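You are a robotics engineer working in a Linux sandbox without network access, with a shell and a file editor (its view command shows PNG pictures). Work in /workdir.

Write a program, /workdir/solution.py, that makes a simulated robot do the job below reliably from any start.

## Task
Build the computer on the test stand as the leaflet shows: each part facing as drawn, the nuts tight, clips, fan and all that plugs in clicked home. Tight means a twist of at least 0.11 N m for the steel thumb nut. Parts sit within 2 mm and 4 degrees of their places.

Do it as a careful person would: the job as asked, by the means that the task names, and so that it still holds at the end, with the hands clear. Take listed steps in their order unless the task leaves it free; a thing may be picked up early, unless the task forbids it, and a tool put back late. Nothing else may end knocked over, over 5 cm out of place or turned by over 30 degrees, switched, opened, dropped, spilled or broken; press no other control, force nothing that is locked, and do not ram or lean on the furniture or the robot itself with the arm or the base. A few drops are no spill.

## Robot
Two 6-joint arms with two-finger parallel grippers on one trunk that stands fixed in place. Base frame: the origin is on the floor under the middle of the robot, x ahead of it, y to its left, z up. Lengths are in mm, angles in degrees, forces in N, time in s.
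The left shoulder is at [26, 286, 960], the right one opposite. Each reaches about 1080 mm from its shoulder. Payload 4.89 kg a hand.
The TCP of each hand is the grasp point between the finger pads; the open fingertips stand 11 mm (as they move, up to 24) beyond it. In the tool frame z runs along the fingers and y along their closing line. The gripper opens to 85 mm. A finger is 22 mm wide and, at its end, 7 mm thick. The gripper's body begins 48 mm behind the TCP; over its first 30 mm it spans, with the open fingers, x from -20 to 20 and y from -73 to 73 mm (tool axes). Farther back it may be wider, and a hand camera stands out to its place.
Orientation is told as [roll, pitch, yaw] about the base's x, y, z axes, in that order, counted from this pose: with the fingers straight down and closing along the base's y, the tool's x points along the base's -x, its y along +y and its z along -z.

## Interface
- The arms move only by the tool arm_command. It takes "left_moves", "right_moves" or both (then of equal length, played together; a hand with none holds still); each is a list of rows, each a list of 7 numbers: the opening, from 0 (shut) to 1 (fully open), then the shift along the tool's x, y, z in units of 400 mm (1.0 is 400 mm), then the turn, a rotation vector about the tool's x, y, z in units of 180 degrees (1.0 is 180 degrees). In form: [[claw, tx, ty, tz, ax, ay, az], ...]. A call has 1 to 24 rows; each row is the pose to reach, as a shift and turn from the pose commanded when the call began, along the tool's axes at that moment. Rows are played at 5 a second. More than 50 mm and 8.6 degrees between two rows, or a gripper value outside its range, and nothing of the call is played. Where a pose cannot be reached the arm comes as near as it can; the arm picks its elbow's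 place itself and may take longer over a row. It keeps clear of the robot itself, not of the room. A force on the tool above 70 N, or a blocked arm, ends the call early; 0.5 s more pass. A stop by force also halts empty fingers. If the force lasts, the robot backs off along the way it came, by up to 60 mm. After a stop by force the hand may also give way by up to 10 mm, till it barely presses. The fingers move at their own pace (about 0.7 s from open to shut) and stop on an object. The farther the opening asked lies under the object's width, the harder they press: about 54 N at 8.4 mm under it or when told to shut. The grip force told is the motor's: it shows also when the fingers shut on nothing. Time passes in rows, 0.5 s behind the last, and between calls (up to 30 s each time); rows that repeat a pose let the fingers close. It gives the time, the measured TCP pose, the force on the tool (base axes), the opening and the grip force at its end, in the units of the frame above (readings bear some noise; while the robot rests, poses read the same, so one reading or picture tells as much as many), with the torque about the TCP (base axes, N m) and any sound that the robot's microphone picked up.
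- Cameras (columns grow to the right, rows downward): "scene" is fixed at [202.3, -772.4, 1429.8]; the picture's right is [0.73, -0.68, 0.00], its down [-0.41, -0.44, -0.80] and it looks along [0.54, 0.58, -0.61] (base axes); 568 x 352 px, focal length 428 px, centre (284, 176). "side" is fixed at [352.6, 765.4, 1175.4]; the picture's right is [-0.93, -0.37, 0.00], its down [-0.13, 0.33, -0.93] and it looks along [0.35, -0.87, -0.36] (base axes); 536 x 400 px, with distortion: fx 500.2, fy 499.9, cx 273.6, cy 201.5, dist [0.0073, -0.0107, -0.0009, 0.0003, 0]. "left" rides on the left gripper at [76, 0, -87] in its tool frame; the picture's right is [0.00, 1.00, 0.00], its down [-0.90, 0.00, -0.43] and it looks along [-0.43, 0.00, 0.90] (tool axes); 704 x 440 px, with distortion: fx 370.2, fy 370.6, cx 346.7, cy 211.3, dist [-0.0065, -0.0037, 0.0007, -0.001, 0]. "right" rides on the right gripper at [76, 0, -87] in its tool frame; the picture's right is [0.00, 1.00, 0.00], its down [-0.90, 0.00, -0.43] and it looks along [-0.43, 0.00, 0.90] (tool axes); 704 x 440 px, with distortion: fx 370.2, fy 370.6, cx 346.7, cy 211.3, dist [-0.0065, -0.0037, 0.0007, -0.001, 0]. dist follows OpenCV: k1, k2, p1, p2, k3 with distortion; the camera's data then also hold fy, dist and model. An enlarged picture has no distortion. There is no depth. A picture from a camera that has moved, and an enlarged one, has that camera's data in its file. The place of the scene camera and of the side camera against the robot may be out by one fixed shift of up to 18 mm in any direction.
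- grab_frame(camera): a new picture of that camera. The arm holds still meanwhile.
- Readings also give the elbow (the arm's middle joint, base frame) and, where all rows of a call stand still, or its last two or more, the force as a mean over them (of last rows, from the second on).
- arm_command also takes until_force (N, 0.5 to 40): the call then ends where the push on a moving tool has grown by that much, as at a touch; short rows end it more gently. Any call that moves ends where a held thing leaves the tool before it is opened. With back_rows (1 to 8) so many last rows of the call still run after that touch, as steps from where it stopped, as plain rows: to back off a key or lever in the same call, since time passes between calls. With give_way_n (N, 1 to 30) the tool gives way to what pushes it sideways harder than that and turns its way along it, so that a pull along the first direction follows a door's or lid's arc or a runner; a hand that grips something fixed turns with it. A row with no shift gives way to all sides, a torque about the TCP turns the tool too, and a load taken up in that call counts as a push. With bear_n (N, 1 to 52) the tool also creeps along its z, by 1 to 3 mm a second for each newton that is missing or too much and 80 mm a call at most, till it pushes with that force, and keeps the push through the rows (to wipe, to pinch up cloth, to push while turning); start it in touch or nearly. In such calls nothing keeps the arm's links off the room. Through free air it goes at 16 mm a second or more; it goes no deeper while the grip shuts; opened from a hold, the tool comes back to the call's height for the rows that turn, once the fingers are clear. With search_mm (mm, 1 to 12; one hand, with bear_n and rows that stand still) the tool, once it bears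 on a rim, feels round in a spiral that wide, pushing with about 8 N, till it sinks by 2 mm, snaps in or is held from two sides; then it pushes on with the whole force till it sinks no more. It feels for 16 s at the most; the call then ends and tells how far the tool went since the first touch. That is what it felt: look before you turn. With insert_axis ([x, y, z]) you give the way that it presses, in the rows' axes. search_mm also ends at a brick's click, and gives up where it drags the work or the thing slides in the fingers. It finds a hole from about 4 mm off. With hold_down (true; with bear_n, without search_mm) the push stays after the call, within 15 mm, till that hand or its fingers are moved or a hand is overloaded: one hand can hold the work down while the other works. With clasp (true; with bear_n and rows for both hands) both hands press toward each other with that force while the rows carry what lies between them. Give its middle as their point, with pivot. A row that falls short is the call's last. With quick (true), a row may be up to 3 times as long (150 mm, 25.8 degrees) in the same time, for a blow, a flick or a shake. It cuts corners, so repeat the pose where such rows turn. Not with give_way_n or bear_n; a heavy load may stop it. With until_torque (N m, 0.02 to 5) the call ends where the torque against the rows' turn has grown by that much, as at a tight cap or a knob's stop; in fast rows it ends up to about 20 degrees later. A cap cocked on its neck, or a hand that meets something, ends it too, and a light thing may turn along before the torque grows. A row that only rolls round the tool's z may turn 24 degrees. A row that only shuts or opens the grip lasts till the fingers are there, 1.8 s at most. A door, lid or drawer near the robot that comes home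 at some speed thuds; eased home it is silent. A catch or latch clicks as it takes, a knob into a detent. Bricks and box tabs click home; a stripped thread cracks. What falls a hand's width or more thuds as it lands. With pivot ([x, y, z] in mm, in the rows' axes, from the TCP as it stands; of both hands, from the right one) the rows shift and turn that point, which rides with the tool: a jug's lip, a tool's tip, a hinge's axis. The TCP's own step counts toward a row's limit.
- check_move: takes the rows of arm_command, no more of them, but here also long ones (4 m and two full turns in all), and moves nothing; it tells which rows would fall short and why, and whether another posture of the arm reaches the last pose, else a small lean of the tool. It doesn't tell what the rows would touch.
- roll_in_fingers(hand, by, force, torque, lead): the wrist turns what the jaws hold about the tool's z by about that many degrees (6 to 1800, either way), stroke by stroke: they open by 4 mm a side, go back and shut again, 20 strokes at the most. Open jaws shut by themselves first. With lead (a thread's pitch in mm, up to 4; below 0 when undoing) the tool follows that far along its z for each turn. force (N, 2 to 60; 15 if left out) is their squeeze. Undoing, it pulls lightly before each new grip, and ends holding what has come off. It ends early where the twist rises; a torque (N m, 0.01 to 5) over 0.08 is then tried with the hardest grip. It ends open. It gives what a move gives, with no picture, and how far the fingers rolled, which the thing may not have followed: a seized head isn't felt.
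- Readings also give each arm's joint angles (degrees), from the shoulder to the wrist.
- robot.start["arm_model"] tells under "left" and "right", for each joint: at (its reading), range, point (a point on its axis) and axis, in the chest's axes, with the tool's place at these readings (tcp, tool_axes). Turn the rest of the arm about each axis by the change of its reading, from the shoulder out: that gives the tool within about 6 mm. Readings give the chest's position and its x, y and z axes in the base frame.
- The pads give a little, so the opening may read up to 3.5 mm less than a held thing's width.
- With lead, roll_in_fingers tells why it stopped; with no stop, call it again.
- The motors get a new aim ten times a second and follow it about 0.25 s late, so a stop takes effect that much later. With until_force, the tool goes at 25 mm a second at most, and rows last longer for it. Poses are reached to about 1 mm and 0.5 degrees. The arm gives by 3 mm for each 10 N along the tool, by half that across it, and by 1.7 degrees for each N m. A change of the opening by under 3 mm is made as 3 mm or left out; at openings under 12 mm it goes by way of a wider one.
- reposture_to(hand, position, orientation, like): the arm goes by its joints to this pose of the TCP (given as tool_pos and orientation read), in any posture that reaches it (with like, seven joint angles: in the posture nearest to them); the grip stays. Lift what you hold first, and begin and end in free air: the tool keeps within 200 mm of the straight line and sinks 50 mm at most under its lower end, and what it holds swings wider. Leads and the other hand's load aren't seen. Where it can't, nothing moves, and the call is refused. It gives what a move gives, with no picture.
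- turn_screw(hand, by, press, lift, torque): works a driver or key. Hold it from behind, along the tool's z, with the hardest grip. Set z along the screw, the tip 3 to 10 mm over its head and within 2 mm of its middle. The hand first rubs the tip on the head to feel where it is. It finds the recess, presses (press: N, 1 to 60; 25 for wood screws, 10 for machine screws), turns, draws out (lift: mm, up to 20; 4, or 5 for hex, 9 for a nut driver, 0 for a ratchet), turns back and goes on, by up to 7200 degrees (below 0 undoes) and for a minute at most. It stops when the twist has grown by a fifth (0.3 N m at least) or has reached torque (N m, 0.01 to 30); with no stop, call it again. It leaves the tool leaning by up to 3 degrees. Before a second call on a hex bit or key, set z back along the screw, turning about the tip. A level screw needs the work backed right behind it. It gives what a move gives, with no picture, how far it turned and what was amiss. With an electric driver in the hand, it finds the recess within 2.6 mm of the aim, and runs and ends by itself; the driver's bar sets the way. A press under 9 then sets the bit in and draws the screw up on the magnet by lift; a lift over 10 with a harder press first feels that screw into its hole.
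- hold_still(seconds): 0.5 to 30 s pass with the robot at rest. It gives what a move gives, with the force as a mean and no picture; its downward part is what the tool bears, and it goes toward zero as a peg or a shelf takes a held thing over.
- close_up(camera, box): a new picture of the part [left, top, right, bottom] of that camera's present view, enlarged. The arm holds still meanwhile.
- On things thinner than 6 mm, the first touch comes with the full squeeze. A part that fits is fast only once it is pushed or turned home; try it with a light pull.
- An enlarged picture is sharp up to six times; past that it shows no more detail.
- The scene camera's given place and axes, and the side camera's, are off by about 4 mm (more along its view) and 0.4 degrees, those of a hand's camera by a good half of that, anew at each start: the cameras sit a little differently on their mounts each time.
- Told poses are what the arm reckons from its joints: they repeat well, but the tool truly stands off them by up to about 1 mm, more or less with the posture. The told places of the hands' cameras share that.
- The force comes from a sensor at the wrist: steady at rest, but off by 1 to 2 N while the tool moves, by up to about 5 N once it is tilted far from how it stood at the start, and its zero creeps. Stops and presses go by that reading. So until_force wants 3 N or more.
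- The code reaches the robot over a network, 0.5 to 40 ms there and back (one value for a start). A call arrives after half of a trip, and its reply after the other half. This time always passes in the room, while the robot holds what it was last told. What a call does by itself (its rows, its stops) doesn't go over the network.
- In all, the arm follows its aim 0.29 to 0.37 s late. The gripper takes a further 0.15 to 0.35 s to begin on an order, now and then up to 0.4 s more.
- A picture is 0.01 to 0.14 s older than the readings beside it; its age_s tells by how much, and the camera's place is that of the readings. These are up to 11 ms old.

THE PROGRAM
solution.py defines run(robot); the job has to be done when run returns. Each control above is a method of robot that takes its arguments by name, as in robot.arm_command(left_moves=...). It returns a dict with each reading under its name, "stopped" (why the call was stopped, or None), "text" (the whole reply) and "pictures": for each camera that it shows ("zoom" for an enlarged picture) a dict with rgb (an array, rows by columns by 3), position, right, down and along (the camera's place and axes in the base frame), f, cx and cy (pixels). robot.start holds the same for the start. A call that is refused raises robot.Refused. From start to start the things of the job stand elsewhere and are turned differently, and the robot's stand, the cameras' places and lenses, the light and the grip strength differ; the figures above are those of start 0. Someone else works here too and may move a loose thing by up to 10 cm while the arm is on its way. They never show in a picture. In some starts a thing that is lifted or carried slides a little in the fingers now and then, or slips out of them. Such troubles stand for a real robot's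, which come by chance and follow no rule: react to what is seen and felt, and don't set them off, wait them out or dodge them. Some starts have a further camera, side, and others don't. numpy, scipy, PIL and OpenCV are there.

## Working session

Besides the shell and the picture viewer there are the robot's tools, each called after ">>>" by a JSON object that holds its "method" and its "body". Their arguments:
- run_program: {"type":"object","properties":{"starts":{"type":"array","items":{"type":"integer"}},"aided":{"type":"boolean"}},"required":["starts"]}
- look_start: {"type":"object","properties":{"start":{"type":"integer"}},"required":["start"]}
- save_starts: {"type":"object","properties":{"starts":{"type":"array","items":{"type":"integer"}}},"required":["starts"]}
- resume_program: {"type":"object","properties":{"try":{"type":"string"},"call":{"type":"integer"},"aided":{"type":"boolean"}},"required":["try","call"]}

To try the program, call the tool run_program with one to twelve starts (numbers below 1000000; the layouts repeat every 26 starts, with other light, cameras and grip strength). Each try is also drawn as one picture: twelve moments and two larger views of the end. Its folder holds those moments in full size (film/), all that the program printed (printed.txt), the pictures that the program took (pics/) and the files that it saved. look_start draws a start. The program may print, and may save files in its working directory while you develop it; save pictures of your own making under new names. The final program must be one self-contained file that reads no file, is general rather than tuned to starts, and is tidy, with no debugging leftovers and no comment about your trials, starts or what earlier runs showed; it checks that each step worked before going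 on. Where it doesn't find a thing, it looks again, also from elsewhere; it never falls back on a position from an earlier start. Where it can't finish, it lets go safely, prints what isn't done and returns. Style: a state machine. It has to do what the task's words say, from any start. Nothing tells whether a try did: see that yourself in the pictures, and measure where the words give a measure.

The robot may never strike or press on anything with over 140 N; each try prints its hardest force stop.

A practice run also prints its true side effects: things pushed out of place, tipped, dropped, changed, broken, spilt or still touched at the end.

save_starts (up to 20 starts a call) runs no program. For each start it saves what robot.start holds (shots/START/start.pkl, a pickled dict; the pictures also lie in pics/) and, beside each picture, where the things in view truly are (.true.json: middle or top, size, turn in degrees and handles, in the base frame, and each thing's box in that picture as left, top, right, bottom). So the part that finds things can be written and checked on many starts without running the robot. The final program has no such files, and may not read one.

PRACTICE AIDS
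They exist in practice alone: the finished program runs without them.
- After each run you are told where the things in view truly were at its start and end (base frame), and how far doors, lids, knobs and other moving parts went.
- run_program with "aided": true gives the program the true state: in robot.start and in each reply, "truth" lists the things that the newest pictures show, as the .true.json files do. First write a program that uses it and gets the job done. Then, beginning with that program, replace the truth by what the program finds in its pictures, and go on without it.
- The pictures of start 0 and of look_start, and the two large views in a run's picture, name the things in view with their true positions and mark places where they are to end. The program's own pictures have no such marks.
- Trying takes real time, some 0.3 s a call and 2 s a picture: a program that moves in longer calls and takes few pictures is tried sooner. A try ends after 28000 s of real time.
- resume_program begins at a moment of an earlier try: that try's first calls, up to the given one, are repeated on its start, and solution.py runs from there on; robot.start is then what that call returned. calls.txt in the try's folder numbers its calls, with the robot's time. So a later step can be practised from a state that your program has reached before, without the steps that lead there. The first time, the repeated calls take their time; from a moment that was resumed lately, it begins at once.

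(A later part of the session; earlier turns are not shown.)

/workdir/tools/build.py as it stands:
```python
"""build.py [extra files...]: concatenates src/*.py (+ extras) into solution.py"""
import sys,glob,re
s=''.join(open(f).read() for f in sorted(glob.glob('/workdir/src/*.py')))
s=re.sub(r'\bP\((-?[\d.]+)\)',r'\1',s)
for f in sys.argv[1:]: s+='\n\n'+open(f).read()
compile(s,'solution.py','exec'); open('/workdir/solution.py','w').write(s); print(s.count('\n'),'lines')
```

>>> {"method": "run_program", "body": {"starts": [86,87,88,89,90,91,92,93,94,95]}}

```text
start 86: the program ran to its end; ended at 2439 s after 1011 calls; force stops 0; side effects: none; picture: runs/054_start86/film.png
truly, at the start (base frame, mm): mainboard middle [873.0, 128.0, 769.0], turned -94.0 degrees; processor middle [689.0, -21.0, 756.0], turned -26.0 degrees; finned cooler middle [647.0, -134.0, 758.0], turned 146.0 degrees; steel thumb nut middle [628.0, -25.0, 745.0], turned -38.0 degrees; steel thumb nut middle [679.0, 253.0, 757.0], turned 111.0 degrees; steel thumb nut middle [802.0, -151.0, 751.0], turned 63.0 degrees; storage stick middle [685.0, -299.0, 745.0], turned 101.0 degrees; cooler clip middle [699.0, 302.0, 746.0], turned -30.0 degrees; cooler clip middle [645.0, 291.0, 746.0], turned -84.0 degrees; cooler fan middle [650.0, -443.0, 747.0], turned -92.0 degrees; desktop memory module middle [890.0, -453.0, 764.0], turned -90.0 degrees; desktop memory module middle [890.0, -491.0, 764.0], turned -90.0 degrees; power module middle [662.0, -526.0, 745.0], turned 170.0 degrees; network card middle [906.0, -141.0, 750.0], turned 158.0 degrees; graphics card middle [941.0, -352.0, 777.0], turned -90.0 degrees; diagnostic card middle [655.0, -380.0, 744.0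], turned 174.0 degrees
truly, at the end (base frame, mm): mainboard middle [865.0, -120.0, 773.0], turned -90.0 degrees; processor middle [913.0, -98.0, 767.0], turned -89.0 degrees; finned cooler middle [913.0, -98.0, 788.0], turned 90.0 degrees; steel thumb nut middle [948.0, -17.0, 765.0], turned -118.0 degrees; steel thumb nut middle [782.0, -223.0, 765.0], turned 12.0 degrees; steel thumb nut middle [948.0, -223.0, 765.0], turned 98.0 degrees; steel thumb nut middle [782.0, -17.0, 765.0], turned -19.0 degrees; storage stick middle [863.0, -80.0, 767.0], turned -90.0 degrees; cooler clip middle [913.0, -52.0, 793.0], turned 119.0 degrees; cooler clip middle [913.0, -144.0, 793.0], turned -118.0 degrees; cooler fan middle [913.0, -98.0, 809.0], turned -180.0 degrees; desktop memory module middle [877.0, -172.0, 777.0], turned -90.0 degrees; desktop memory module middle [877.0, -193.0, 777.0], turned -90.0 degrees; power module middle [870.0, -220.0, 780.0], turned -90.0 degrees; network card middle [831.0, -69.0, 783.0], turned -90.0 degrees; graphics card middle [805.0, -94.0, 790.0], turned -90.0 degrees
mainboard fitted
thumb nut fitted
thumb nut fitted
thumb nut fitted
thumb nut fitted
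processor fitted
storage stick fitted
cooler fitted
cooler clip fitted
cooler clip fitted
fan fitted
memory module fitted
memory module fitted
pick: the right arm was stopped: stopped in row 19 (right hand): the arm was blocked (forearm on something outside); the commanded pose is now the measured one
power module fitted
network card fitted
graphics card fitted
diagnostic card fitted
insert: the right arm was stopped: stopped in row 6 (right hand): the held thing left the tool; the commanded pose is now the measured one
beeper fitted
coin cell fitted

start 87: the program ran to its end; ended at 2539 s after 1081 calls; force stops 0; side effects: none; picture: runs/054_start87/film.png
truly, at the start (base frame, mm): mainboard middle [440.0, 827.0, 765.0], turned 134.0 degrees; processor middle [488.0, 511.0, 756.0], turned 52.0 degrees; finned cooler middle [547.0, 425.0, 758.0], turned 174.0 degrees; steel thumb nut middle [276.0, 696.0, 745.0], turned 158.0 degrees; steel thumb nut middle [320.0, 729.0, 745.0], turned -138.0 degrees; steel thumb nut middle [460.0, 586.0, 757.0], turned -157.0 degrees; steel thumb nut middle [367.0, 576.0, 757.0], turned 112.0 degrees; storage stick middle [1088.0, 266.0, 745.0], turned -73.0 degrees; cooler clip middle [626.0, 656.0, 746.0], turned -142.0 degrees; cooler clip middle [584.0, 597.0, 751.0], turned -180.0 degrees; cooler fan middle [629.0, 271.0, 747.0], turned -51.0 degrees; desktop memory module middle [929.0, 306.0, 764.0], turned -41.0 degrees; desktop memory module middle [957.0, 281.0, 764.0], turned -41.0 degrees; power module middle [1109.0, 358.0, 745.0], turned 68.0 degrees; network card middle [746.0, 532.0, 750.0], turned -71.0 degrees; graphics card middle [705.0, 367.0, 758.0], turned -161.0 degrees
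truly, at the end (base frame, mm): mainboard middle [696.0, 527.0, 773.0], turned -45.0 degrees; processor middle [714.0, 576.0, 767.0], turned -45.0 degrees; finned cooler middle [714.0, 576.0, 788.0], turned 135.0 degrees; steel thumb nut middle [828.0, 513.0, 765.0], turned -46.0 degrees; steel thumb nut middle [711.0, 395.0, 765.0], turned 133.0 degrees; steel thumb nut middle [565.0, 541.0, 765.0], turned -33.0 degrees; steel thumb nut middle [682.0, 658.0, 765.0], turned -31.0 degrees; storage stick middle [666.0, 553.0, 767.0], turned -45.0 degrees; cooler clip middle [682.0, 608.0, 793.0], turned 127.0 degrees; cooler clip middle [747.0, 543.0, 793.0], turned -29.0 degrees; cooler fan middle [714.0, 576.0, 809.0], turned -134.0 degrees; desktop memory module middle [741.0, 498.0, 777.0], turned -45.0 degrees; desktop memory module middle [756.0, 483.0, 777.0], turned -45.0 degrees; power module middle [770.0, 459.0, 780.0], turned -45.0 degrees; network card middle [636.0, 538.0, 783.0], turned -45.0 degrees; graphics card middle [635.0, 502.0, 790.0], turned -45.0 degrees
put_down: the left arm was stopped: stopped in row 6 (left hand): the held thing left the tool; the commanded pose is now the measured one
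mainboard fitted
thumb nut fitted
thumb nut fitted
thumb nut fitted
thumb nut fitted
processor fitted
storage stick fitted
cooler fitted
cooler clip fitted
cooler clip fitted
fan fitted
check: the memory module is not in its seat
memory module fitted
memory module fitted
power module fitted
network card fitted
graphics card fitted
diagnostic card fitted
beeper fitted
coin cell fitted

start 88: the program ran to its end; ended at 2479 s after 1049 calls; force stops 0; side effects: none; picture: runs/054_start88/film.png
truly, at the start (base frame, mm): mainboard middle [932.0, 245.0, 767.0], turned 99.0 degrees; processor middle [669.0, 18.0, 756.0], turned -9.0 degrees; finned cooler middle [685.0, -98.0, 758.0], turned -79.0 degrees; steel thumb nut middle [690.0, 288.0, 745.0], turned -56.0 degrees; steel thumb nut middle [637.0, 169.0, 745.0], turned -90.0 degrees; steel thumb nut middle [725.0, 12.0, 745.0], turned 100.0 degrees; steel thumb nut middle [626.0, 132.0, 745.0], turned -32.0 degrees; storage stick middle [663.0, -394.0, 745.0], turned -113.0 degrees; cooler clip middle [645.0, 308.0, 746.0], turned -107.0 degrees; cooler clip middle [837.0, -100.0, 752.0], turned 77.0 degrees; cooler fan middle [674.0, -246.0, 747.0], turned -94.0 degrees; desktop memory module middle [890.0, -453.0, 764.0], turned -90.0 degrees; desktop memory module middle [890.0, -491.0, 764.0], turned -90.0 degrees; power module middle [784.0, -559.0, 745.0], turned -108.0 degrees; network card middle [857.0, -213.0, 750.0], turned 134.0 degrees; graphics card middle [712.0, -523.0, 749.0], turned -89.0 degrees
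truly, at the end (base frame, mm): mainboard middle [865.0, -120.0, 773.0], turned -90.0 degrees; processor middle [913.0, -97.0, 767.0], turned -90.0 degrees; finned cooler middle [913.0, -97.0, 788.0], turned -90.0 degrees; steel thumb nut middle [948.0, -223.0, 765.0], turned -72.0 degrees; steel thumb nut middle [782.0, -223.0, 765.0], turned -110.0 degrees; steel thumb nut middle [782.0, -17.0, 765.0], turned -137.0 degrees; steel thumb nut middle [948.0, -17.0, 765.0], turned -163.0 degrees; storage stick middle [863.0, -80.0, 767.0], turned -90.0 degrees; cooler clip middle [913.0, -144.0, 793.0], turned -121.0 degrees; cooler clip middle [913.0, -52.0, 793.0], turned 81.0 degrees; cooler fan middle [913.0, -97.0, 809.0], turned 0.0 degrees; desktop memory module middle [877.0, -172.0, 777.0], turned -89.0 degrees; desktop memory module middle [878.0, -193.0, 777.0], turned -90.0 degrees; power module middle [871.0, -220.0, 780.0], turned -89.0 degrees; network card middle [831.0, -70.0, 783.0], turned -90.0 degrees; graphics card middle [805.0, -95.0, 790.0], turned -90.0 degrees
mainboard fitted
thumb nut fitted
thumb nut fitted
insert: the right arm was stopped: stopped in row 11 (right hand): the held thing left the tool; the commanded pose is now the measured one
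thumb nut fitted
thumb nut fitted
processor fitted
storage stick fitted
cooler fitted
cooler clip fitted
cooler clip fitted
fan fitted
memory module fitted
memory module fitted
power module fitted
network card fitted
graphics card fitted
diagnostic card fitted
beeper fitted
coin cell fitted

start 89: the program ran to its end; ended at 2597 s after 1102 calls; force stops 0; side effects: none; picture: runs/054_start89/film.png
truly, at the start (base frame, mm): mainboard middle [885.0, 155.0, 769.0], turned -90.0 degrees; processor middle [702.0, 12.0, 756.0], turned 4.0 degrees; finned cooler middle [669.0, -91.0, 758.0], turned 54.0 degrees; steel thumb nut middle [738.0, 293.0, 745.0], turned 73.0 degrees; steel thumb nut middle [683.0, 155.0, 757.0], turned 37.0 degrees; steel thumb nut middle [833.0, -91.0, 751.0], turned 157.0 degrees; steel thumb nut middle [629.0, 219.0, 745.0], turned -131.0 degrees; storage stick middle [652.0, -375.0, 745.0], turned -97.0 degrees; cooler clip middle [769.0, 72.0, 746.0], turned -88.0 degrees; cooler clip middle [676.0, 303.0, 746.0], turned -73.0 degrees; cooler fan middle [682.0, -221.0, 747.0], turned -122.0 degrees; desktop memory module middle [844.0, -472.0, 764.0], turned -87.0 degrees; desktop memory module middle [846.0, -510.0, 764.0], turned -87.0 degrees; power module middle [885.0, -230.0, 751.0], turned -30.0 degrees; network card middle [1002.0, -452.0, 744.0], turned -36.0 degrees; graphics card middle [890.0, -369.0, 777.0], turned -87.0 degrees
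truly, at the end (base frame, mm): mainboard middle [864.0, -120.0, 773.0], turned -90.0 degrees; processor middle [913.0, -98.0, 767.0], turned -90.0 degrees; finned cooler middle [912.0, -98.0, 788.0], turned -90.0 degrees; steel thumb nut middle [948.0, -223.0, 765.0], turned -44.0 degrees; steel thumb nut middle [948.0, -17.0, 765.0], turned 97.0 degrees; steel thumb nut middle [782.0, -17.0, 765.0], turned 95.0 degrees; steel thumb nut middle [782.0, -223.0, 765.0], turned -75.0 degrees; storage stick middle [862.0, -80.0, 767.0], turned -90.0 degrees; cooler clip middle [912.0, -52.0, 793.0], turned 118.0 degrees; cooler clip middle [912.0, -144.0, 793.0], turned -124.0 degrees; cooler fan middle [912.0, -98.0, 809.0], turned 179.0 degrees; desktop memory module middle [876.0, -172.0, 777.0], turned -90.0 degrees; desktop memory module middle [876.0, -193.0, 777.0], turned -90.0 degrees; power module middle [869.0, -220.0, 780.0], turned -90.0 degrees; network card middle [830.0, -69.0, 783.0], turned -90.0 degrees; graphics card middle [804.0, -94.0, 790.0], turned -90.0 degrees
insert: the mainboard stands 13.9 mm over its seat
mainboard fitted
thumb nut fitted
thumb nut fitted
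thumb nut fitted
thumb nut fitted
processor fitted
storage stick fitted
cooler fitted
cooler clip fitted
cooler clip fitted
pick: the fan is no longer where it was
fan fitted
memory module fitted
insert: the right arm was stopped: stopped in row 14 (right hand): the held thing left the tool; the commanded pose is now the measured one
memory module fitted
power module fitted
network card fitted
graphics card fitted
diagnostic card fitted
beeper fitted
coin cell fitted

start 90: the program ran to its end; ended at 2696 s after 1146 calls; force stops 0; side effects: none; picture: runs/054_start90/film.png
truly, at the start (base frame, mm): mainboard middle [871.0, 164.0, 769.0], turned -96.0 degrees; processor middle [716.0, 13.0, 756.0], turned 0.0 degrees; finned cooler middle [680.0, -88.0, 758.0], turned -101.0 degrees; steel thumb nut middle [612.0, 211.0, 745.0], turned -51.0 degrees; steel thumb nut middle [898.0, -21.0, 751.0], turned -100.0 degrees; steel thumb nut middle [802.0, -38.0, 751.0], turned 44.0 degrees; steel thumb nut middle [833.0, -181.0, 751.0], turned -152.0 degrees; storage stick middle [661.0, -357.0, 745.0], turned 108.0 degrees; cooler clip middle [727.0, 297.0, 746.0], turned 160.0 degrees; cooler clip middle [952.0, -52.0, 752.0], turned -129.0 degrees; cooler fan middle [681.0, -209.0, 747.0], turned -161.0 degrees; desktop memory module middle [890.0, -453.0, 764.0], turned -90.0 degrees; desktop memory module middle [890.0, -491.0, 764.0], turned -90.0 degrees; power module middle [1041.0, -412.0, 745.0], turned -102.0 degrees; network card middle [850.0, -108.0, 750.0], turned 131.0 degrees; graphics card middle [858.0, -576.0, 748.0], turned 58.0 degrees
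truly, at the end (base frame, mm): mainboard middle [864.0, -119.0, 773.0], turned -90.0 degrees; processor middle [912.0, -98.0, 767.0], turned -90.0 degrees; finned cooler middle [912.0, -98.0, 788.0], turned 90.0 degrees; steel thumb nut middle [948.0, -223.0, 765.0], turned -131.0 degrees; steel thumb nut middle [782.0, -223.0, 765.0], turned 148.0 degrees; steel thumb nut middle [782.0, -17.0, 765.0], turned -140.0 degrees; steel thumb nut middle [948.0, -17.0, 765.0], turned -113.0 degrees; storage stick middle [862.0, -79.0, 767.0], turned -90.0 degrees; cooler clip middle [912.0, -143.0, 793.0], turned -80.0 degrees; cooler clip middle [912.0, -51.0, 793.0], turned 71.0 degrees; cooler fan middle [912.0, -98.0, 809.0], turned 89.0 degrees; desktop memory module middle [876.0, -171.0, 777.0], turned -90.0 degrees; desktop memory module middle [876.0, -192.0, 777.0], turned -90.0 degrees; power module middle [869.0, -219.0, 780.0], turned -90.0 degrees; network card middle [830.0, -69.0, 783.0], turned -90.0 degrees; graphics card middle [804.0, -94.0, 790.0], turned -90.0 degrees
pick: the fingers did not shut on the part as planned
mainboard fitted
thumb nut fitted
thumb nut fitted
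thumb nut fitted
thumb nut fitted
processor fitted
storage stick fitted
cooler fitted
cooler clip fitted
cooler clip fitted
fan fitted
memory module fitted
memory module fitted
power module fitted
network card fitted
graphics card fitted
diagnostic card fitted
beeper fitted
coin cell fitted

start 91: the program ran to its end; ended at 2858 s after 1179 calls; force stops 0; side effects: none; picture: runs/054_start91/film.png
truly, at the start (base frame, mm): mainboard middle [876.0, 173.0, 769.0], turned -92.0 degrees; processor middle [665.0, 5.0, 756.0], turned -16.0 degrees; finned cooler middle [712.0, -105.0, 758.0], turned -87.0 degrees; steel thumb nut middle [751.0, 310.0, 745.0], turned -119.0 degrees; steel thumb nut middle [640.0, 131.0, 745.0], turned 46.0 degrees; steel thumb nut middle [702.0, 195.0, 757.0], turned 1.0 degrees; steel thumb nut middle [655.0, -204.0, 745.0], turned -21.0 degrees; storage stick middle [667.0, -317.0, 745.0], turned -110.0 degrees; cooler clip middle [781.0, 18.0, 750.0], turned 110.0 degrees; cooler clip middle [753.0, -17.0, 750.0], turned -155.0 degrees; cooler fan middle [711.0, -204.0, 747.0], turned -7.0 degrees; desktop memory module middle [890.0, -453.0, 764.0], turned -90.0 degrees; desktop memory module middle [890.0, -491.0, 764.0], turned -90.0 degrees; power module middle [680.0, -466.0, 745.0], turned 166.0 degrees; network card middle [918.0, -254.0, 747.0], turned 176.0 degrees; graphics card middle [697.0, -355.0, 750.0], turned 52.0 degrees
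truly, at the end (base frame, mm): mainboard middle [865.0, -121.0, 773.0], turned -90.0 degrees; processor middle [913.0, -99.0, 767.0], turned -90.0 degrees; finned cooler middle [913.0, -98.0, 788.0], turned 90.0 degrees; steel thumb nut middle [948.0, -223.0, 765.0], turned -136.0 degrees; steel thumb nut middle [782.0, -17.0, 765.0], turned 159.0 degrees; steel thumb nut middle [948.0, -17.0, 765.0], turned 73.0 degrees; steel thumb nut middle [782.0, -223.0, 765.0], turned 67.0 degrees; storage stick middle [863.0, -81.0, 767.0], turned -90.0 degrees; cooler clip middle [913.0, -145.0, 793.0], turned -132.0 degrees; cooler clip middle [913.0, -53.0, 793.0], turned 133.0 degrees; cooler fan middle [913.0, -98.0, 809.0], turned 90.0 degrees; desktop memory module middle [877.0, -173.0, 777.0], turned -90.0 degrees; desktop memory module middle [877.0, -193.0, 777.0], turned -90.0 degrees; power module middle [870.0, -221.0, 780.0], turned -90.0 degrees; network card middle [831.0, -70.0, 783.0], turned -90.0 degrees; graphics card middle [805.0, -95.0, 790.0], turned -90.0 degrees
mainboard fitted
thumb nut fitted
thumb nut fitted
thumb nut fitted
thumb nut fitted
processor fitted
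storage stick fitted
cooler fitted
cooler clip fitted
cooler clip fitted
fan fitted
check: the memory module is not in its seat
memory module fitted
memory module fitted
power module fitted
pass_over: the right arm was stopped: stopped in row 12 (right hand): the held thing left the tool; the commanded pose is now the measured one
network card fitted
graphics card fitted
insert: the left arm was stopped: stopped in row 22 (left hand): the held thing left the tool; the commanded pose is now the measured one
diagnostic card fitted
beeper fitted
coin cell fitted

start 92: the program ran to its end; ended at 2590 s after 1107 calls; force stops 0; side effects: none; picture: runs/054_start92/film.png
truly, at the start (base frame, mm): mainboard middle [885.0, 155.0, 769.0], turned -90.0 degrees; processor middle [684.0, 12.0, 756.0], turned -7.0 degrees; finned cooler middle [694.0, -107.0, 758.0], turned -91.0 degrees; steel thumb nut middle [622.0, -15.0, 745.0], turned 162.0 degrees; steel thumb nut middle [763.0, -116.0, 751.0], turned -158.0 degrees; steel thumb nut middle [635.0, 311.0, 745.0], turned -169.0 degrees; steel thumb nut middle [749.0, 2.0, 745.0], turned -127.0 degrees; storage stick middle [685.0, -227.0, 745.0], turned 91.0 degrees; cooler clip middle [763.0, 223.0, 746.0], turned 75.0 degrees; cooler clip middle [715.0, 297.0, 746.0], turned -59.0 degrees; cooler fan middle [688.0, -323.0, 747.0], turned 94.0 degrees; desktop memory module middle [890.0, -453.0, 764.0], turned -90.0 degrees; desktop memory module middle [890.0, -491.0, 764.0], turned -90.0 degrees; power module middle [776.0, -182.0, 751.0], turned 100.0 degrees; network card middle [670.0, -429.0, 744.0], turned 38.0 degrees; graphics card middle [917.0, -243.0, 754.0], turned -80.0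 degrees
truly, at the end (base frame, mm): mainboard middle [865.0, -120.0, 773.0], turned -90.0 degrees; processor middle [913.0, -98.0, 767.0], turned -90.0 degrees; finned cooler middle [912.0, -98.0, 788.0], turned -90.0 degrees; steel thumb nut middle [782.0, -17.0, 765.0], turned 77.0 degrees; steel thumb nut middle [948.0, -17.0, 765.0], turned -147.0 degrees; steel thumb nut middle [948.0, -223.0, 765.0], turned 144.0 degrees; steel thumb nut middle [782.0, -223.0, 765.0], turned -32.0 degrees; storage stick middle [863.0, -80.0, 767.0], turned -90.0 degrees; cooler clip middle [912.0, -52.0, 793.0], turned -150.0 degrees; cooler clip middle [913.0, -144.0, 793.0], turned -76.0 degrees; cooler fan middle [912.0, -98.0, 809.0], turned -1.0 degrees; desktop memory module middle [877.0, -172.0, 777.0], turned -90.0 degrees; desktop memory module middle [877.0, -193.0, 777.0], turned -90.0 degrees; power module middle [870.0, -220.0, 780.0], turned -90.0 degrees; network card middle [831.0, -70.0, 783.0], turned -90.0 degrees; graphics card middle [804.0, -95.0, 790.0], turned -90.0 degrees
mainboard fitted
thumb nut fitted
tighten: the left arm was stopped: stopped in row 1 (left hand): the held thing left the tool; the commanded pose is now the measured one
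thumb nut fitted
thumb nut fitted
thumb nut fitted
processor fitted
insert: the right arm was stopped: stopped in row 5 (right hand): the held thing left the tool; the commanded pose is now the measured one
storage stick fitted
cooler fitted
cooler clip fitted
cooler clip fitted
fan fitted
memory module fitted
memory module fitted
pick: the left arm was stopped: stopped in row 7 (left hand): the held thing left the tool; the commanded pose is now the measured one
pick: the left arm was stopped: stopped in row 6 (left hand): the held thing left the tool; the commanded pose is now the measured one
power module fitted
network card fitted
graphics card fitted
diagnostic card fitted
beeper fitted
coin cell fitted

start 93: the program ran to its end; ended at 2646 s after 1157 calls; force stops 0; side effects: none; picture: runs/054_start93/film.png
truly, at the start (base frame, mm): mainboard middle [844.0, 227.0, 769.0], turned 78.0 degrees; processor middle [738.0, 50.0, 756.0], turned 19.0 degrees; finned cooler middle [682.0, -290.0, 758.0], turned -97.0 degrees; steel thumb nut middle [674.0, -36.0, 745.0], turned 137.0 degrees; steel thumb nut middle [681.0, 52.0, 745.0], turned 106.0 degrees; steel thumb nut middle [918.0, -39.0, 751.0], turned -135.0 degrees; steel thumb nut middle [887.0, -198.0, 751.0], turned 145.0 degrees; storage stick middle [674.0, -448.0, 745.0], turned -78.0 degrees; cooler clip middle [629.0, 212.0, 746.0], turned -54.0 degrees; cooler clip middle [644.0, 161.0, 746.0], turned 28.0 degrees; cooler fan middle [680.0, -176.0, 747.0], turned -145.0 degrees; desktop memory module middle [890.0, -453.0, 764.0], turned -90.0 degrees; desktop memory module middle [890.0, -491.0, 764.0], turned -90.0 degrees; power module middle [1069.0, -469.0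, 745.0], turned 124.0 degrees; network card middle [844.0, -273.0, 754.0], turned -156.0 degrees; graphics card middle [793.0, -114.0, 754.0], turned -125.0 degrees
truly, at the end (base frame, mm): mainboard middle [865.0, -120.0, 773.0], turned -90.0 degrees; processor middle [913.0, -98.0, 767.0], turned -91.0 degrees; finned cooler middle [912.0, -98.0, 788.0], turned 90.0 degrees; steel thumb nut middle [782.0, -17.0, 765.0], turned -52.0 degrees; steel thumb nut middle [948.0, -17.0, 765.0], turned -162.0 degrees; steel thumb nut middle [782.0, -223.0, 765.0], turned -72.0 degrees; steel thumb nut middle [948.0, -223.0, 765.0], turned 153.0 degrees; storage stick middle [863.0, -80.0, 767.0], turned -90.0 degrees; cooler clip middle [913.0, -144.0, 793.0], turned -109.0 degrees; cooler clip middle [913.0, -52.0, 793.0], turned 121.0 degrees; cooler fan middle [912.0, -98.0, 809.0], turned -90.0 degrees; desktop memory module middle [877.0, -171.0, 777.0], turned -90.0 degrees; desktop memory module middle [876.0, -193.0, 777.0], turned -90.0 degrees; power module middle [869.0, -220.0, 780.0], turned -90.0 degrees; network card middle [831.0, -69.0, 783.0], turned -90.0 degrees; graphics card middle [804.0, -94.0, 790.0], turned -90.0 degrees
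mainboard fitted
thumb nut fitted
thumb nut fitted
thumb nut fitted
thumb nut fitted
processor fitted
storage stick fitted
cooler fitted
cooler clip fitted
cooler clip fitted
fan fitted
memory module fitted
memory module fitted
pick: there is no clear way for the right arm
pick: there is no clear way for the right arm
pick: there is no clear way for the right arm
pick: there is no clear way for the right arm
pick: there is no clear way for the right arm
pick: there is no clear way for the right arm
power module fitted
network card fitted
graphics card fitted
diagnostic card fitted
beeper fitted
coin cell fitted

start 94: the program ran to its end; ended at 3136 s after 1245 calls; force stops 0; side effects: none; picture: runs/054_start94/film.png
truly, at the start (base frame, mm): mainboard middle [951.0, 278.0, 767.0], turned 17.0 degrees; processor middle [671.0, 12.0, 756.0], turned -9.0 degrees; finned cooler middle [686.0, -103.0, 758.0], turned -92.0 degrees; steel thumb nut middle [728.0, 31.0, 745.0], turned 22.0 degrees; steel thumb nut middle [755.0, 228.0, 757.0], turned 71.0 degrees; steel thumb nut middle [644.0, 191.0, 745.0], turned -41.0 degrees; steel thumb nut middle [699.0, -206.0, 755.0], turned 32.0 degrees; storage stick middle [687.0, -202.0, 745.0], turned 29.0 degrees; cooler clip middle [716.0, 289.0, 746.0], turned -156.0 degrees; cooler clip middle [894.0, 58.0, 746.0], turned 32.0 degrees; cooler fan middle [678.0, -460.0, 747.0], turned 101.0 degrees; desktop memory module middle [890.0, -453.0, 764.0], turned -90.0 degrees; desktop memory module middle [890.0, -491.0, 764.0], turned -90.0 degrees; power module middle [897.0, -555.0, 745.0], turned -152.0 degrees; network card middle [834.0, -21.0, 750.0], turned -63.0 degrees; graphics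 card middle [656.0, -335.0, 748.0], turned -120.0 degrees
truly, at the end (base frame, mm): mainboard middle [864.0, -120.0, 773.0], turned -90.0 degrees; processor middle [689.0, 10.0, 753.0], turned -9.0 degrees; finned cooler middle [686.0, -103.0, 758.0], turned -92.0 degrees; steel thumb nut middle [782.0, -17.0, 765.0], turned -6.0 degrees; steel thumb nut middle [932.0, -12.0, 765.0], turned 59.0 degrees; steel thumb nut middle [782.0, -223.0, 765.0], turned 133.0 degrees; steel thumb nut middle [948.0, -17.0, 765.0], turned 159.0 degrees; storage stick middle [687.0, -202.0, 745.0], turned 29.0 degrees; cooler clip middle [716.0, 289.0, 746.0], turned -156.0 degrees; cooler clip middle [894.0, 58.0, 746.0], turned 32.0 degrees; cooler fan middle [678.0, -460.0, 747.0], turned 101.0 degrees; desktop memory module middle [890.0, -453.0, 764.0], turned -90.0 degrees; desktop memory module middle [890.0, -491.0, 764.0], turned -90.0 degrees; power module middle [897.0, -555.0, 745.0], turned -152.0 degrees; network card middle [837.0, 93.0, 755.0], turned -148.0 degrees; graphics card middle [656.0, -335.0, 748.0], turned -120.0 degrees
mainboard fitted
thumb nut fitted
tighten: the nut is not on its stud
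check: the thumb nut is not in its seat
pick: the fingers did not shut on the part as planned
insert: the thumb nut has slid in the fingers
insert: the thumb nut stands 2.3 mm over its seat
insert: the thumb nut has slid in the fingers
thumb nut fitted
thumb nut fitted
pick: the fingers did not shut on the part as planned
pick: the fingers did not shut on the part as planned
locate: no hand gets at the thumb nut
pick: the fingers did not shut on the part as planned
pick: the fingers did not shut on the part as planned
locate: no hand gets at the thumb nut
locate: no hand gets at the thumb nut
locate: no hand gets at the thumb nut
locate: no hand gets at the thumb nut
not done: thumb nut, processor, storage stick, cooler, cooler clip, cooler clip, fan, memory module, memory module, power module, network card, graphics card, diagnostic card, beeper, coin cell

start 95: the program ran to its end; ended at 2795 s after 1244 calls; force stops 0; side effects: none; picture: runs/054_start95/film.png
truly, at the start (base frame, mm): mainboard middle [885.0, 282.0, 765.0], turned 168.0 degrees; processor middle [721.0, 2.0, 756.0], turned -24.0 degrees; finned cooler middle [684.0, -162.0, 758.0], turned -85.0 degrees; steel thumb nut middle [719.0, 309.0, 745.0], turned -13.0 degrees; steel thumb nut middle [839.0, -59.0, 751.0], turned 104.0 degrees; steel thumb nut middle [806.0, 38.0, 745.0], turned -172.0 degrees; steel thumb nut middle [638.0, 39.0, 745.0], turned 97.0 degrees; storage stick middle [675.0, -411.0, 745.0], turned -162.0 degrees; cooler clip middle [666.0, 303.0, 746.0], turned 9.0 degrees; cooler clip middle [619.0, 133.0, 746.0], turned 98.0 degrees; cooler fan middle [670.0, -274.0, 747.0], turned 16.0 degrees; desktop memory module middle [890.0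, -453.0, 764.0], turned -90.0 degrees; desktop memory module middle [890.0, -491.0, 764.0], turned -90.0 degrees; power module middle [894.0, -541.0, 745.0], turned 14.0 degrees; network card middle [894.0, -85.0, 750.0], turned -84.0 degrees; graphics card middle [941.0, -352.0, 777.0], turned -90.0 degrees
truly, at the end (base frame, mm): mainboard middle [864.0, -120.0, 773.0], turned -90.0 degrees; processor middle [912.0, -98.0, 767.0], turned -90.0 degrees; finned cooler middle [912.0, -98.0, 788.0], turned 90.0 degrees; steel thumb nut middle [948.0, -223.0, 765.0], turned -101.0 degrees; steel thumb nut middle [948.0, -17.0, 765.0], turned 91.0 degrees; steel thumb nut middle [782.0, -17.0, 765.0], turned 173.0 degrees; steel thumb nut middle [782.0, -223.0, 765.0], turned -114.0 degrees; storage stick middle [862.0, -80.0, 767.0], turned -90.0 degrees; cooler clip middle [912.0, -144.0, 793.0], turned -135.0 degrees; cooler clip middle [912.0, -52.0, 793.0], turned 105.0 degrees; cooler fan middle [912.0, -98.0, 809.0], turned -90.0 degrees; desktop memory module middle [876.0, -172.0, 777.0], turned -90.0 degrees; desktop memory module middle [876.0, -193.0, 777.0], turned -90.0 degrees; power module middle [869.0, -220.0, 780.0], turned -90.0 degrees; network card middle [830.0, -69.0, 783.0], turned -90.0 degrees; graphics card middle [804.0, -94.0, 790.0], turned -90.0 degrees
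pick: the fingers did not shut on the part as planned
mainboard fitted
thumb nut fitted
thumb nut fitted
thumb nut fitted
thumb nut fitted
processor fitted
storage stick fitted
cooler fitted
cooler clip fitted
insert: the cooler clip stands 13.5 mm over its seat
insert: the cooler clip stands 13.5 mm over its seat
insert: the cooler clip stands 13.7 mm over its seat
cooler clip fitted
fan fitted
memory module fitted
memory module fitted
power module fitted
network card fitted
graphics card fitted
diagnostic card fitted
pass_over: the beeper has slid in the fingers
pass_over: the beeper has slid in the fingers
beeper fitted
coin cell fitted
```

```bash
cd /workdir; ls runs/054_start86 runs/054_start86/film; ls runs/054_start86/pics | wc -l; ls runs/054_start86/pics | head -5; head -5 runs/054_start86/calls.txt; grep -n -i -E 'stop|block' runs/054_start86/calls.txt | head
```

```text
runs/054_start86:
calls.txt
film
film.png
pics
printed.txt
solution.py

runs/054_start86/film:
00_0s.png
01_52s.png
02_102s.png
03_218s.png
04_354s.png
05_559s.png
06_771s.png
07_962s.png
08_1189s.png
09_1629s.png
10_2009s.png
11_2439s.png
374
000_left.json
000_left.png
000_right.json
000_right.png
000_scene.json
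1 3.5 s arm_command
2 6.2 s arm_command
3 8.1 s arm_command
4 8.2 s close_up
5 10.7 s arm_command
```

View /workdir/runs/054_start86/film.png

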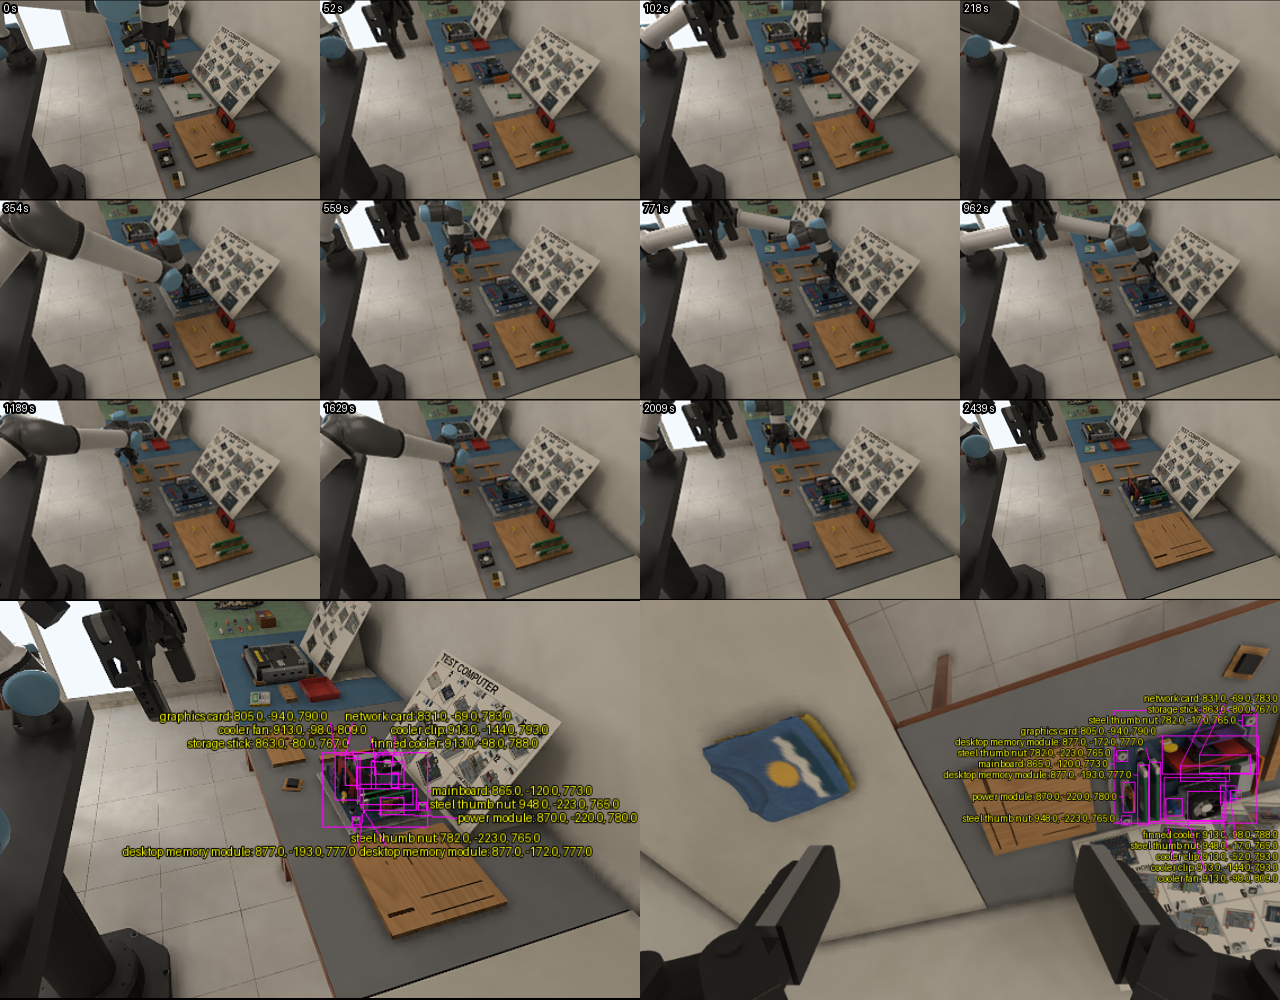

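```bash
cd /workdir; python tools/build.py exp/wrap.py; cat cfg.py; rm -rf runs/04[0-6]_start*/pics; df -h /workdir | tail -1
```

```text
3487 lines
stop_step=99
/dev/vda        252G   11G   71G  14% /
```

>>> {"method": "run_program", "body": {"starts": [86,93,94,92,95]}}

```text
start 86: the program ran to its end; ended at 2506 s after 1038 calls; force stops 0; side effects: none; picture: runs/055_start86/film.png
truly, at the start (base frame, mm): mainboard middle [873.0, 128.0, 769.0], turned -94.0 degrees; processor middle [689.0, -21.0, 756.0], turned -26.0 degrees; finned cooler middle [647.0, -134.0, 758.0], turned 146.0 degrees; steel thumb nut middle [628.0, -25.0, 745.0], turned -38.0 degrees; steel thumb nut middle [679.0, 253.0, 757.0], turned 111.0 degrees; steel thumb nut middle [802.0, -151.0, 751.0], turned 63.0 degrees; storage stick middle [685.0, -299.0, 745.0], turned 101.0 degrees; cooler clip middle [699.0, 302.0, 746.0], turned -30.0 degrees; cooler clip middle [645.0, 291.0, 746.0], turned -84.0 degrees; cooler fan middle [650.0, -443.0, 747.0], turned -92.0 degrees; desktop memory module middle [890.0, -453.0, 764.0], turned -90.0 degrees; desktop memory module middle [890.0, -491.0, 764.0], turned -90.0 degrees; power module middle [662.0, -526.0, 745.0], turned 170.0 degrees; network card middle [906.0, -141.0, 750.0], turned 158.0 degrees; graphics card middle [941.0, -352.0, 777.0], turned -90.0 degrees; diagnostic card middle [655.0, -380.0, 744.0], turned 174.0 degrees
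truly, at the end (base frame, mm): mainboard middle [866.0, -119.0, 773.0], turned -90.0 degrees; processor middle [913.0, -97.0, 767.0], turned -90.0 degrees; finned cooler middle [914.0, -97.0, 788.0], turned 90.0 degrees; steel thumb nut middle [948.0, -17.0, 765.0], turned 103.0 degrees; steel thumb nut middle [782.0, -223.0, 765.0], turned -175.0 degrees; steel thumb nut middle [948.0, -223.0, 765.0], turned 103.0 degrees; steel thumb nut middle [782.0, -17.0, 765.0], turned 171.0 degrees; storage stick middle [864.0, -79.0, 767.0], turned -90.0 degrees; cooler clip middle [914.0, -51.0, 793.0], turned 119.0 degrees; cooler clip middle [914.0, -143.0, 793.0], turned -121.0 degrees; cooler fan middle [914.0, -97.0, 809.0], turned 0.0 degrees; desktop memory module middle [878.0, -171.0, 777.0], turned -90.0 degrees; desktop memory module middle [878.0, -192.0, 777.0], turned -90.0 degrees; power module middle [871.0, -219.0, 780.0], turned -90.0 degrees; network card middle [832.0, -68.0, 783.0], turned -90.0 degrees; graphics card middle [805.0, -93.0, 790.0], turned -90.0 degrees
step 19 calls 1038 t 2506 real 3042 cpu 84 mem 413

start 93: the program ran to its end; ended at 2822 s after 1218 calls; force stops 0; side effects: none; picture: runs/055_start93/film.png
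truly, at the start (base frame, mm): mainboard middle [844.0, 227.0, 769.0], turned 78.0 degrees; processor middle [738.0, 50.0, 756.0], turned 19.0 degrees; finned cooler middle [682.0, -290.0, 758.0], turned -97.0 degrees; steel thumb nut middle [674.0, -36.0, 745.0], turned 137.0 degrees; steel thumb nut middle [681.0, 52.0, 745.0], turned 106.0 degrees; steel thumb nut middle [918.0, -39.0, 751.0], turned -135.0 degrees; steel thumb nut middle [887.0, -198.0, 751.0], turned 145.0 degrees; storage stick middle [674.0, -448.0, 745.0], turned -78.0 degrees; cooler clip middle [629.0, 212.0, 746.0], turned -54.0 degrees; cooler clip middle [644.0, 161.0, 746.0], turned 28.0 degrees; cooler fan middle [680.0, -176.0, 747.0], turned -145.0 degrees; desktop memory module middle [890.0, -453.0, 764.0], turned -90.0 degrees; desktop memory module middle [890.0, -491.0, 764.0], turned -90.0 degrees; power module middle [1069.0, -469.0, 745.0], turned 124.0 degrees; network card middle [844.0, -273.0, 754.0], turned -156.0 degrees; graphics card middle [793.0, -114.0, 754.0], turned -125.0 degrees
truly, at the end (base frame, mm): mainboard middle [865.0, -120.0, 773.0], turned -90.0 degrees; processor middle [913.0, -98.0, 767.0], turned -91.0 degrees; finned cooler middle [913.0, -98.0, 788.0], turned 90.0 degrees; steel thumb nut middle [782.0, -17.0, 765.0], turned -159.0 degrees; steel thumb nut middle [948.0, -17.0, 765.0], turned 82.0 degrees; steel thumb nut middle [948.0, -223.0, 765.0], turned -176.0 degrees; steel thumb nut middle [782.0, -223.0, 765.0], turned -126.0 degrees; storage stick middle [863.0, -80.0, 767.0], turned -90.0 degrees; cooler clip middle [913.0, -144.0, 793.0], turned -119.0 degrees; cooler clip middle [913.0, -52.0, 793.0], turned 119.0 degrees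; cooler fan middle [913.0, -98.0, 809.0], turned -91.0 degrees; desktop memory module middle [877.0, -172.0, 777.0], turned -90.0 degrees; desktop memory module middle [876.0, -193.0, 777.0], turned -90.0 degrees; power module middle [869.0, -220.0, 780.0], turned -90.0 degrees; network card middle [831.0, -69.0, 783.0], turned -90.0 degrees; graphics card middle [805.0, -94.0, 790.0], turned -91.0 degrees
step 19 calls 1218 t 2822 real 3433 cpu 82 mem 412

start 94: the program ran to its end; ended at 2363 s after 1040 calls; force stops 0; side effects: none; picture: runs/055_start94/film.png
truly, at the start (base frame, mm): mainboard middle [951.0, 278.0, 767.0], turned 17.0 degrees; processor middle [671.0, 12.0, 756.0], turned -9.0 degrees; finned cooler middle [686.0, -103.0, 758.0], turned -92.0 degrees; steel thumb nut middle [728.0, 31.0, 745.0], turned 22.0 degrees; steel thumb nut middle [755.0, 228.0, 757.0], turned 71.0 degrees; steel thumb nut middle [644.0, 191.0, 745.0], turned -41.0 degrees; steel thumb nut middle [699.0, -206.0, 755.0], turned 32.0 degrees; storage stick middle [687.0, -202.0, 745.0], turned 29.0 degrees; cooler clip middle [716.0, 289.0, 746.0], turned -156.0 degrees; cooler clip middle [894.0, 58.0, 746.0], turned 32.0 degrees; cooler fan middle [678.0, -460.0, 747.0], turned 101.0 degrees; desktop memory module middle [890.0, -453.0, 764.0], turned -90.0 degrees; desktop memory module middle [890.0, -491.0, 764.0], turned -90.0 degrees; power module middle [897.0, -555.0, 745.0], turned -152.0 degrees; network card middle [834.0, -21.0, 750.0], turned -63.0 degrees; graphics card middle [656.0, -335.0, 748.0], turned -120.0 degrees
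truly, at the end (base frame, mm): mainboard middle [864.0, -121.0, 773.0], turned -90.0 degrees; processor middle [912.0, -98.0, 767.0], turned -90.0 degrees; finned cooler middle [913.0, -99.0, 788.0], turned -90.0 degrees; steel thumb nut middle [782.0, -17.0, 765.0], turned -62.0 degrees; steel thumb nut middle [948.0, -17.0, 765.0], turned 114.0 degrees; steel thumb nut middle [948.0, -223.0, 765.0], turned -55.0 degrees; steel thumb nut middle [782.0, -223.0, 765.0], turned 101.0 degrees; storage stick middle [862.0, -81.0, 767.0], turned -90.0 degrees; cooler clip middle [912.0, -145.0, 793.0], turned -124.0 degrees; cooler clip middle [912.0, -53.0, 793.0], turned 129.0 degrees; cooler fan middle [913.0, -99.0, 809.0], turned -180.0 degrees; desktop memory module middle [876.0, -173.0, 777.0], turned -90.0 degrees; desktop memory module middle [876.0, -194.0, 777.0], turned -90.0 degrees; power module middle [869.0, -221.0, 780.0], turned -91.0 degrees; network card middle [830.0, -70.0, 783.0], turned -90.0 degrees; graphics card middle [804.0, -95.0, 790.0], turned -90.0 degrees
step 19 calls 1040 t 2363 real 2990 cpu 51 mem 407

start 92: the program ran to its end; ended at 2188 s after 844 calls; force stops 0; side effects: none; picture: runs/055_start92/film.png
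truly, at the start (base frame, mm): mainboard middle [885.0, 155.0, 769.0], turned -90.0 degrees; processor middle [684.0, 12.0, 756.0], turned -7.0 degrees; finned cooler middle [694.0, -107.0, 758.0], turned -91.0 degrees; steel thumb nut middle [622.0, -15.0, 745.0], turned 162.0 degrees; steel thumb nut middle [763.0, -116.0, 751.0], turned -158.0 degrees; steel thumb nut middle [635.0, 311.0, 745.0], turned -169.0 degrees; steel thumb nut middle [749.0, 2.0, 745.0], turned -127.0 degrees; storage stick middle [685.0, -227.0, 745.0], turned 91.0 degrees; cooler clip middle [763.0, 223.0, 746.0], turned 75.0 degrees; cooler clip middle [715.0, 297.0, 746.0], turned -59.0 degrees; cooler fan middle [688.0, -323.0, 747.0], turned 94.0 degrees; desktop memory module middle [890.0, -453.0, 764.0], turned -90.0 degrees; desktop memory module middle [890.0, -491.0, 764.0], turned -90.0 degrees; power module middle [776.0, -182.0, 751.0], turned 100.0 degrees; network card middle [670.0, -429.0, 744.0], turned 38.0 degrees; graphics card middle [917.0, -243.0, 754.0], turned -80.0 degrees
truly, at the end (base frame, mm): mainboard middle [865.0, -120.0, 773.0], turned -90.0 degrees; processor middle [684.0, 12.0, 756.0], turned -7.0 degrees; finned cooler middle [694.0, -107.0, 758.0], turned -91.0 degrees; steel thumb nut middle [782.0, -17.0, 765.0], turned 72.0 degrees; steel thumb nut middle [948.0, -17.0, 765.0], turned 172.0 degrees; steel thumb nut middle [635.0, 311.0, 745.0], turned -169.0 degrees; steel thumb nut middle [782.0, -223.0, 765.0], turned -122.0 degrees; storage stick middle [685.0, -227.0, 745.0], turned 91.0 degrees; cooler clip middle [763.0, 223.0, 746.0], turned 75.0 degrees; cooler clip middle [715.0, 297.0, 746.0], turned -59.0 degrees; cooler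 fan middle [688.0, -323.0, 747.0], turned 94.0 degrees; desktop memory module middle [890.0, -453.0, 764.0], turned -90.0 degrees; desktop memory module middle [890.0, -491.0, 764.0], turned -90.0 degrees; power module middle [716.0, 104.0, 757.0], turned 180.0 degrees; network card middle [670.0, -429.0, 744.0], turned 38.0 degrees; graphics card middle [892.0, -341.0, 762.0], turned 149.0 degrees
step 4 calls 844 t 2188 real 2410 cpu 326 mem 613

start 95: the program ran to its end; ended at 2623 s after 1133 calls; force stops 1, the hardest at 70 N; side effects: none; picture: runs/055_start95/film.png
truly, at the start (base frame, mm): mainboard middle [885.0, 282.0, 765.0], turned 168.0 degrees; processor middle [721.0, 2.0, 756.0], turned -24.0 degrees; finned cooler middle [684.0, -162.0, 758.0], turned -85.0 degrees; steel thumb nut middle [719.0, 309.0, 745.0], turned -13.0 degrees; steel thumb nut middle [839.0, -59.0, 751.0], turned 104.0 degrees; steel thumb nut middle [806.0, 38.0, 745.0], turned -172.0 degrees; steel thumb nut middle [638.0, 39.0, 745.0], turned 97.0 degrees; storage stick middle [675.0, -411.0, 745.0], turned -162.0 degrees; cooler clip middle [666.0, 303.0, 746.0], turned 9.0 degrees; cooler clip middle [619.0, 133.0, 746.0], turned 98.0 degrees; cooler fan middle [670.0, -274.0, 747.0], turned 16.0 degrees; desktop memory module middle [890.0, -453.0, 764.0], turned -90.0 degrees; desktop memory module middle [890.0, -491.0, 764.0], turned -90.0 degrees; power module middle [894.0, -541.0, 745.0], turned 14.0 degrees; network card middle [894.0, -85.0, 750.0], turned -84.0 degrees; graphics card middle [941.0, -352.0, 777.0], turned -90.0 degrees
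truly, at the end (base frame, mm): mainboard middle [865.0, -121.0, 773.0], turned -90.0 degrees; processor middle [913.0, -98.0, 767.0], turned -90.0 degrees; finned cooler middle [912.0, -99.0, 788.0], turned 90.0 degrees; steel thumb nut middle [948.0, -223.0, 765.0], turned -87.0 degrees; steel thumb nut middle [948.0, -17.0, 765.0], turned -97.0 degrees; steel thumb nut middle [782.0, -17.0, 765.0], turned -51.0 degrees; steel thumb nut middle [782.0, -223.0, 765.0], turned -22.0 degrees; storage stick middle [863.0, -81.0, 767.0], turned -90.0 degrees; cooler clip middle [913.0, -145.0, 793.0], turned -163.0 degrees; cooler clip middle [913.0, -53.0, 793.0], turned 74.0 degrees; cooler fan middle [912.0, -99.0, 809.0], turned -90.0 degrees; desktop memory module middle [877.0, -172.0, 777.0], turned -90.0 degrees; desktop memory module middle [877.0, -194.0, 778.0], turned -90.0 degrees; power module middle [870.0, -221.0, 780.0], turned -90.0 degrees; network card middle [831.0, -70.0, 783.0], turned -90.0 degrees; graphics card middle [804.0, -95.0, 790.0], turned -90.0 degrees
step 19 calls 1133 t 2623 real 3154 cpu 75 mem 412
```

```bash
cd /workdir; cp old/clean_ctx19a.py solution.py; for s in 86 92 93 94 95; do echo "== $s"; grep -E '>>|STOP |REFUSED|thud' runs/055_start$s/log.txt | grep -v fitted | cut -c1-190 | head -40; done
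```

```text
== 86
[129] >> pick: the fingers did not shut on the part as planned
[591] STOP stopped in row 7 (right hand): the held thing left the tool; the commanded pose is now the measured one
[591] >> pick: the right arm was stopped: stopped in row 7 (right hand): the held thing left the tool; the commanded pose is now the measured one
[603] >> pick: the left arm fell short
[644] STOP stopped in row 12 (right hand): the held thing left the tool; the commanded pose is now the measured one
[644] >> insert: the right arm was stopped: stopped in row 12 (right hand): the held thing left the tool; the commanded pose is now the measured one
== 92
[117] STOP stopped in row 2 (left hand): the held thing left the tool; the commanded pose is now the measured one
[117] >> pick: the left arm was stopped: stopped in row 2 (left hand): the held thing left the tool; the commanded pose is now the measured one
[344] >> pick: the fingers did not shut on the part as planned
[358] >> pick: the fingers did not shut on the part as planned
[568] >> pick: the fingers did not shut on the part as planned
[607] >> pick: the fingers did not shut on the part as planned
[615] >> pick: the thumb nut is no longer where it was
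[701] >> pick: the fingers did not shut on the part as planned
[714] >> pick: the fingers did not shut on the part as planned
[727] >> pick: the fingers did not shut on the part as planned
[754] >> locate: no hand gets at the thumb nut
[784] >> locate: no hand gets at the thumb nut
[802] >> pick: the thumb nut is no longer where it was
[818] >> pick: the fingers did not shut on the part as planned
[833] >> pick: the fingers did not shut on the part as planned
[843] >> not done: thumb nut, processor, storage stick, cooler, cooler clip, cooler clip, fan, memory module, memory module, power module, network card, graphics card, diagnostic card, beepe
== 93
[672] >> insert: the storage stick has slid in the fingers
[923] >> pick: there is no clear way for the right arm
[929] >> pick: there is no clear way for the right arm
[935] >> pick: there is no clear way for the right arm
[941] >> pick: there is no clear way for the right arm
[947] >> pick: there is no clear way for the right arm
[953] >> pick: there is no clear way for the right arm
[959] >> pick: there is no clear way for the right arm
[965] >> pick: there is no clear way for the right arm
[981] >> pick: there is no clear way for the right arm
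== 94
== 95
[106] >> pick: the thumb nut is no longer where it was
[923] STOP stopped in row 1 (right hand): the force on the tool passed its limit at 70 N (the readings are from after the stop); the commanded pose is now the measured one
[923] >> pick: the right arm was stopped: stopped in row 1 (right hand): the force on the tool passed its limit at 70 N (the readings are from after the stop); the commanded pose is now the 
[1075] >> pick: the left arm fell short
```

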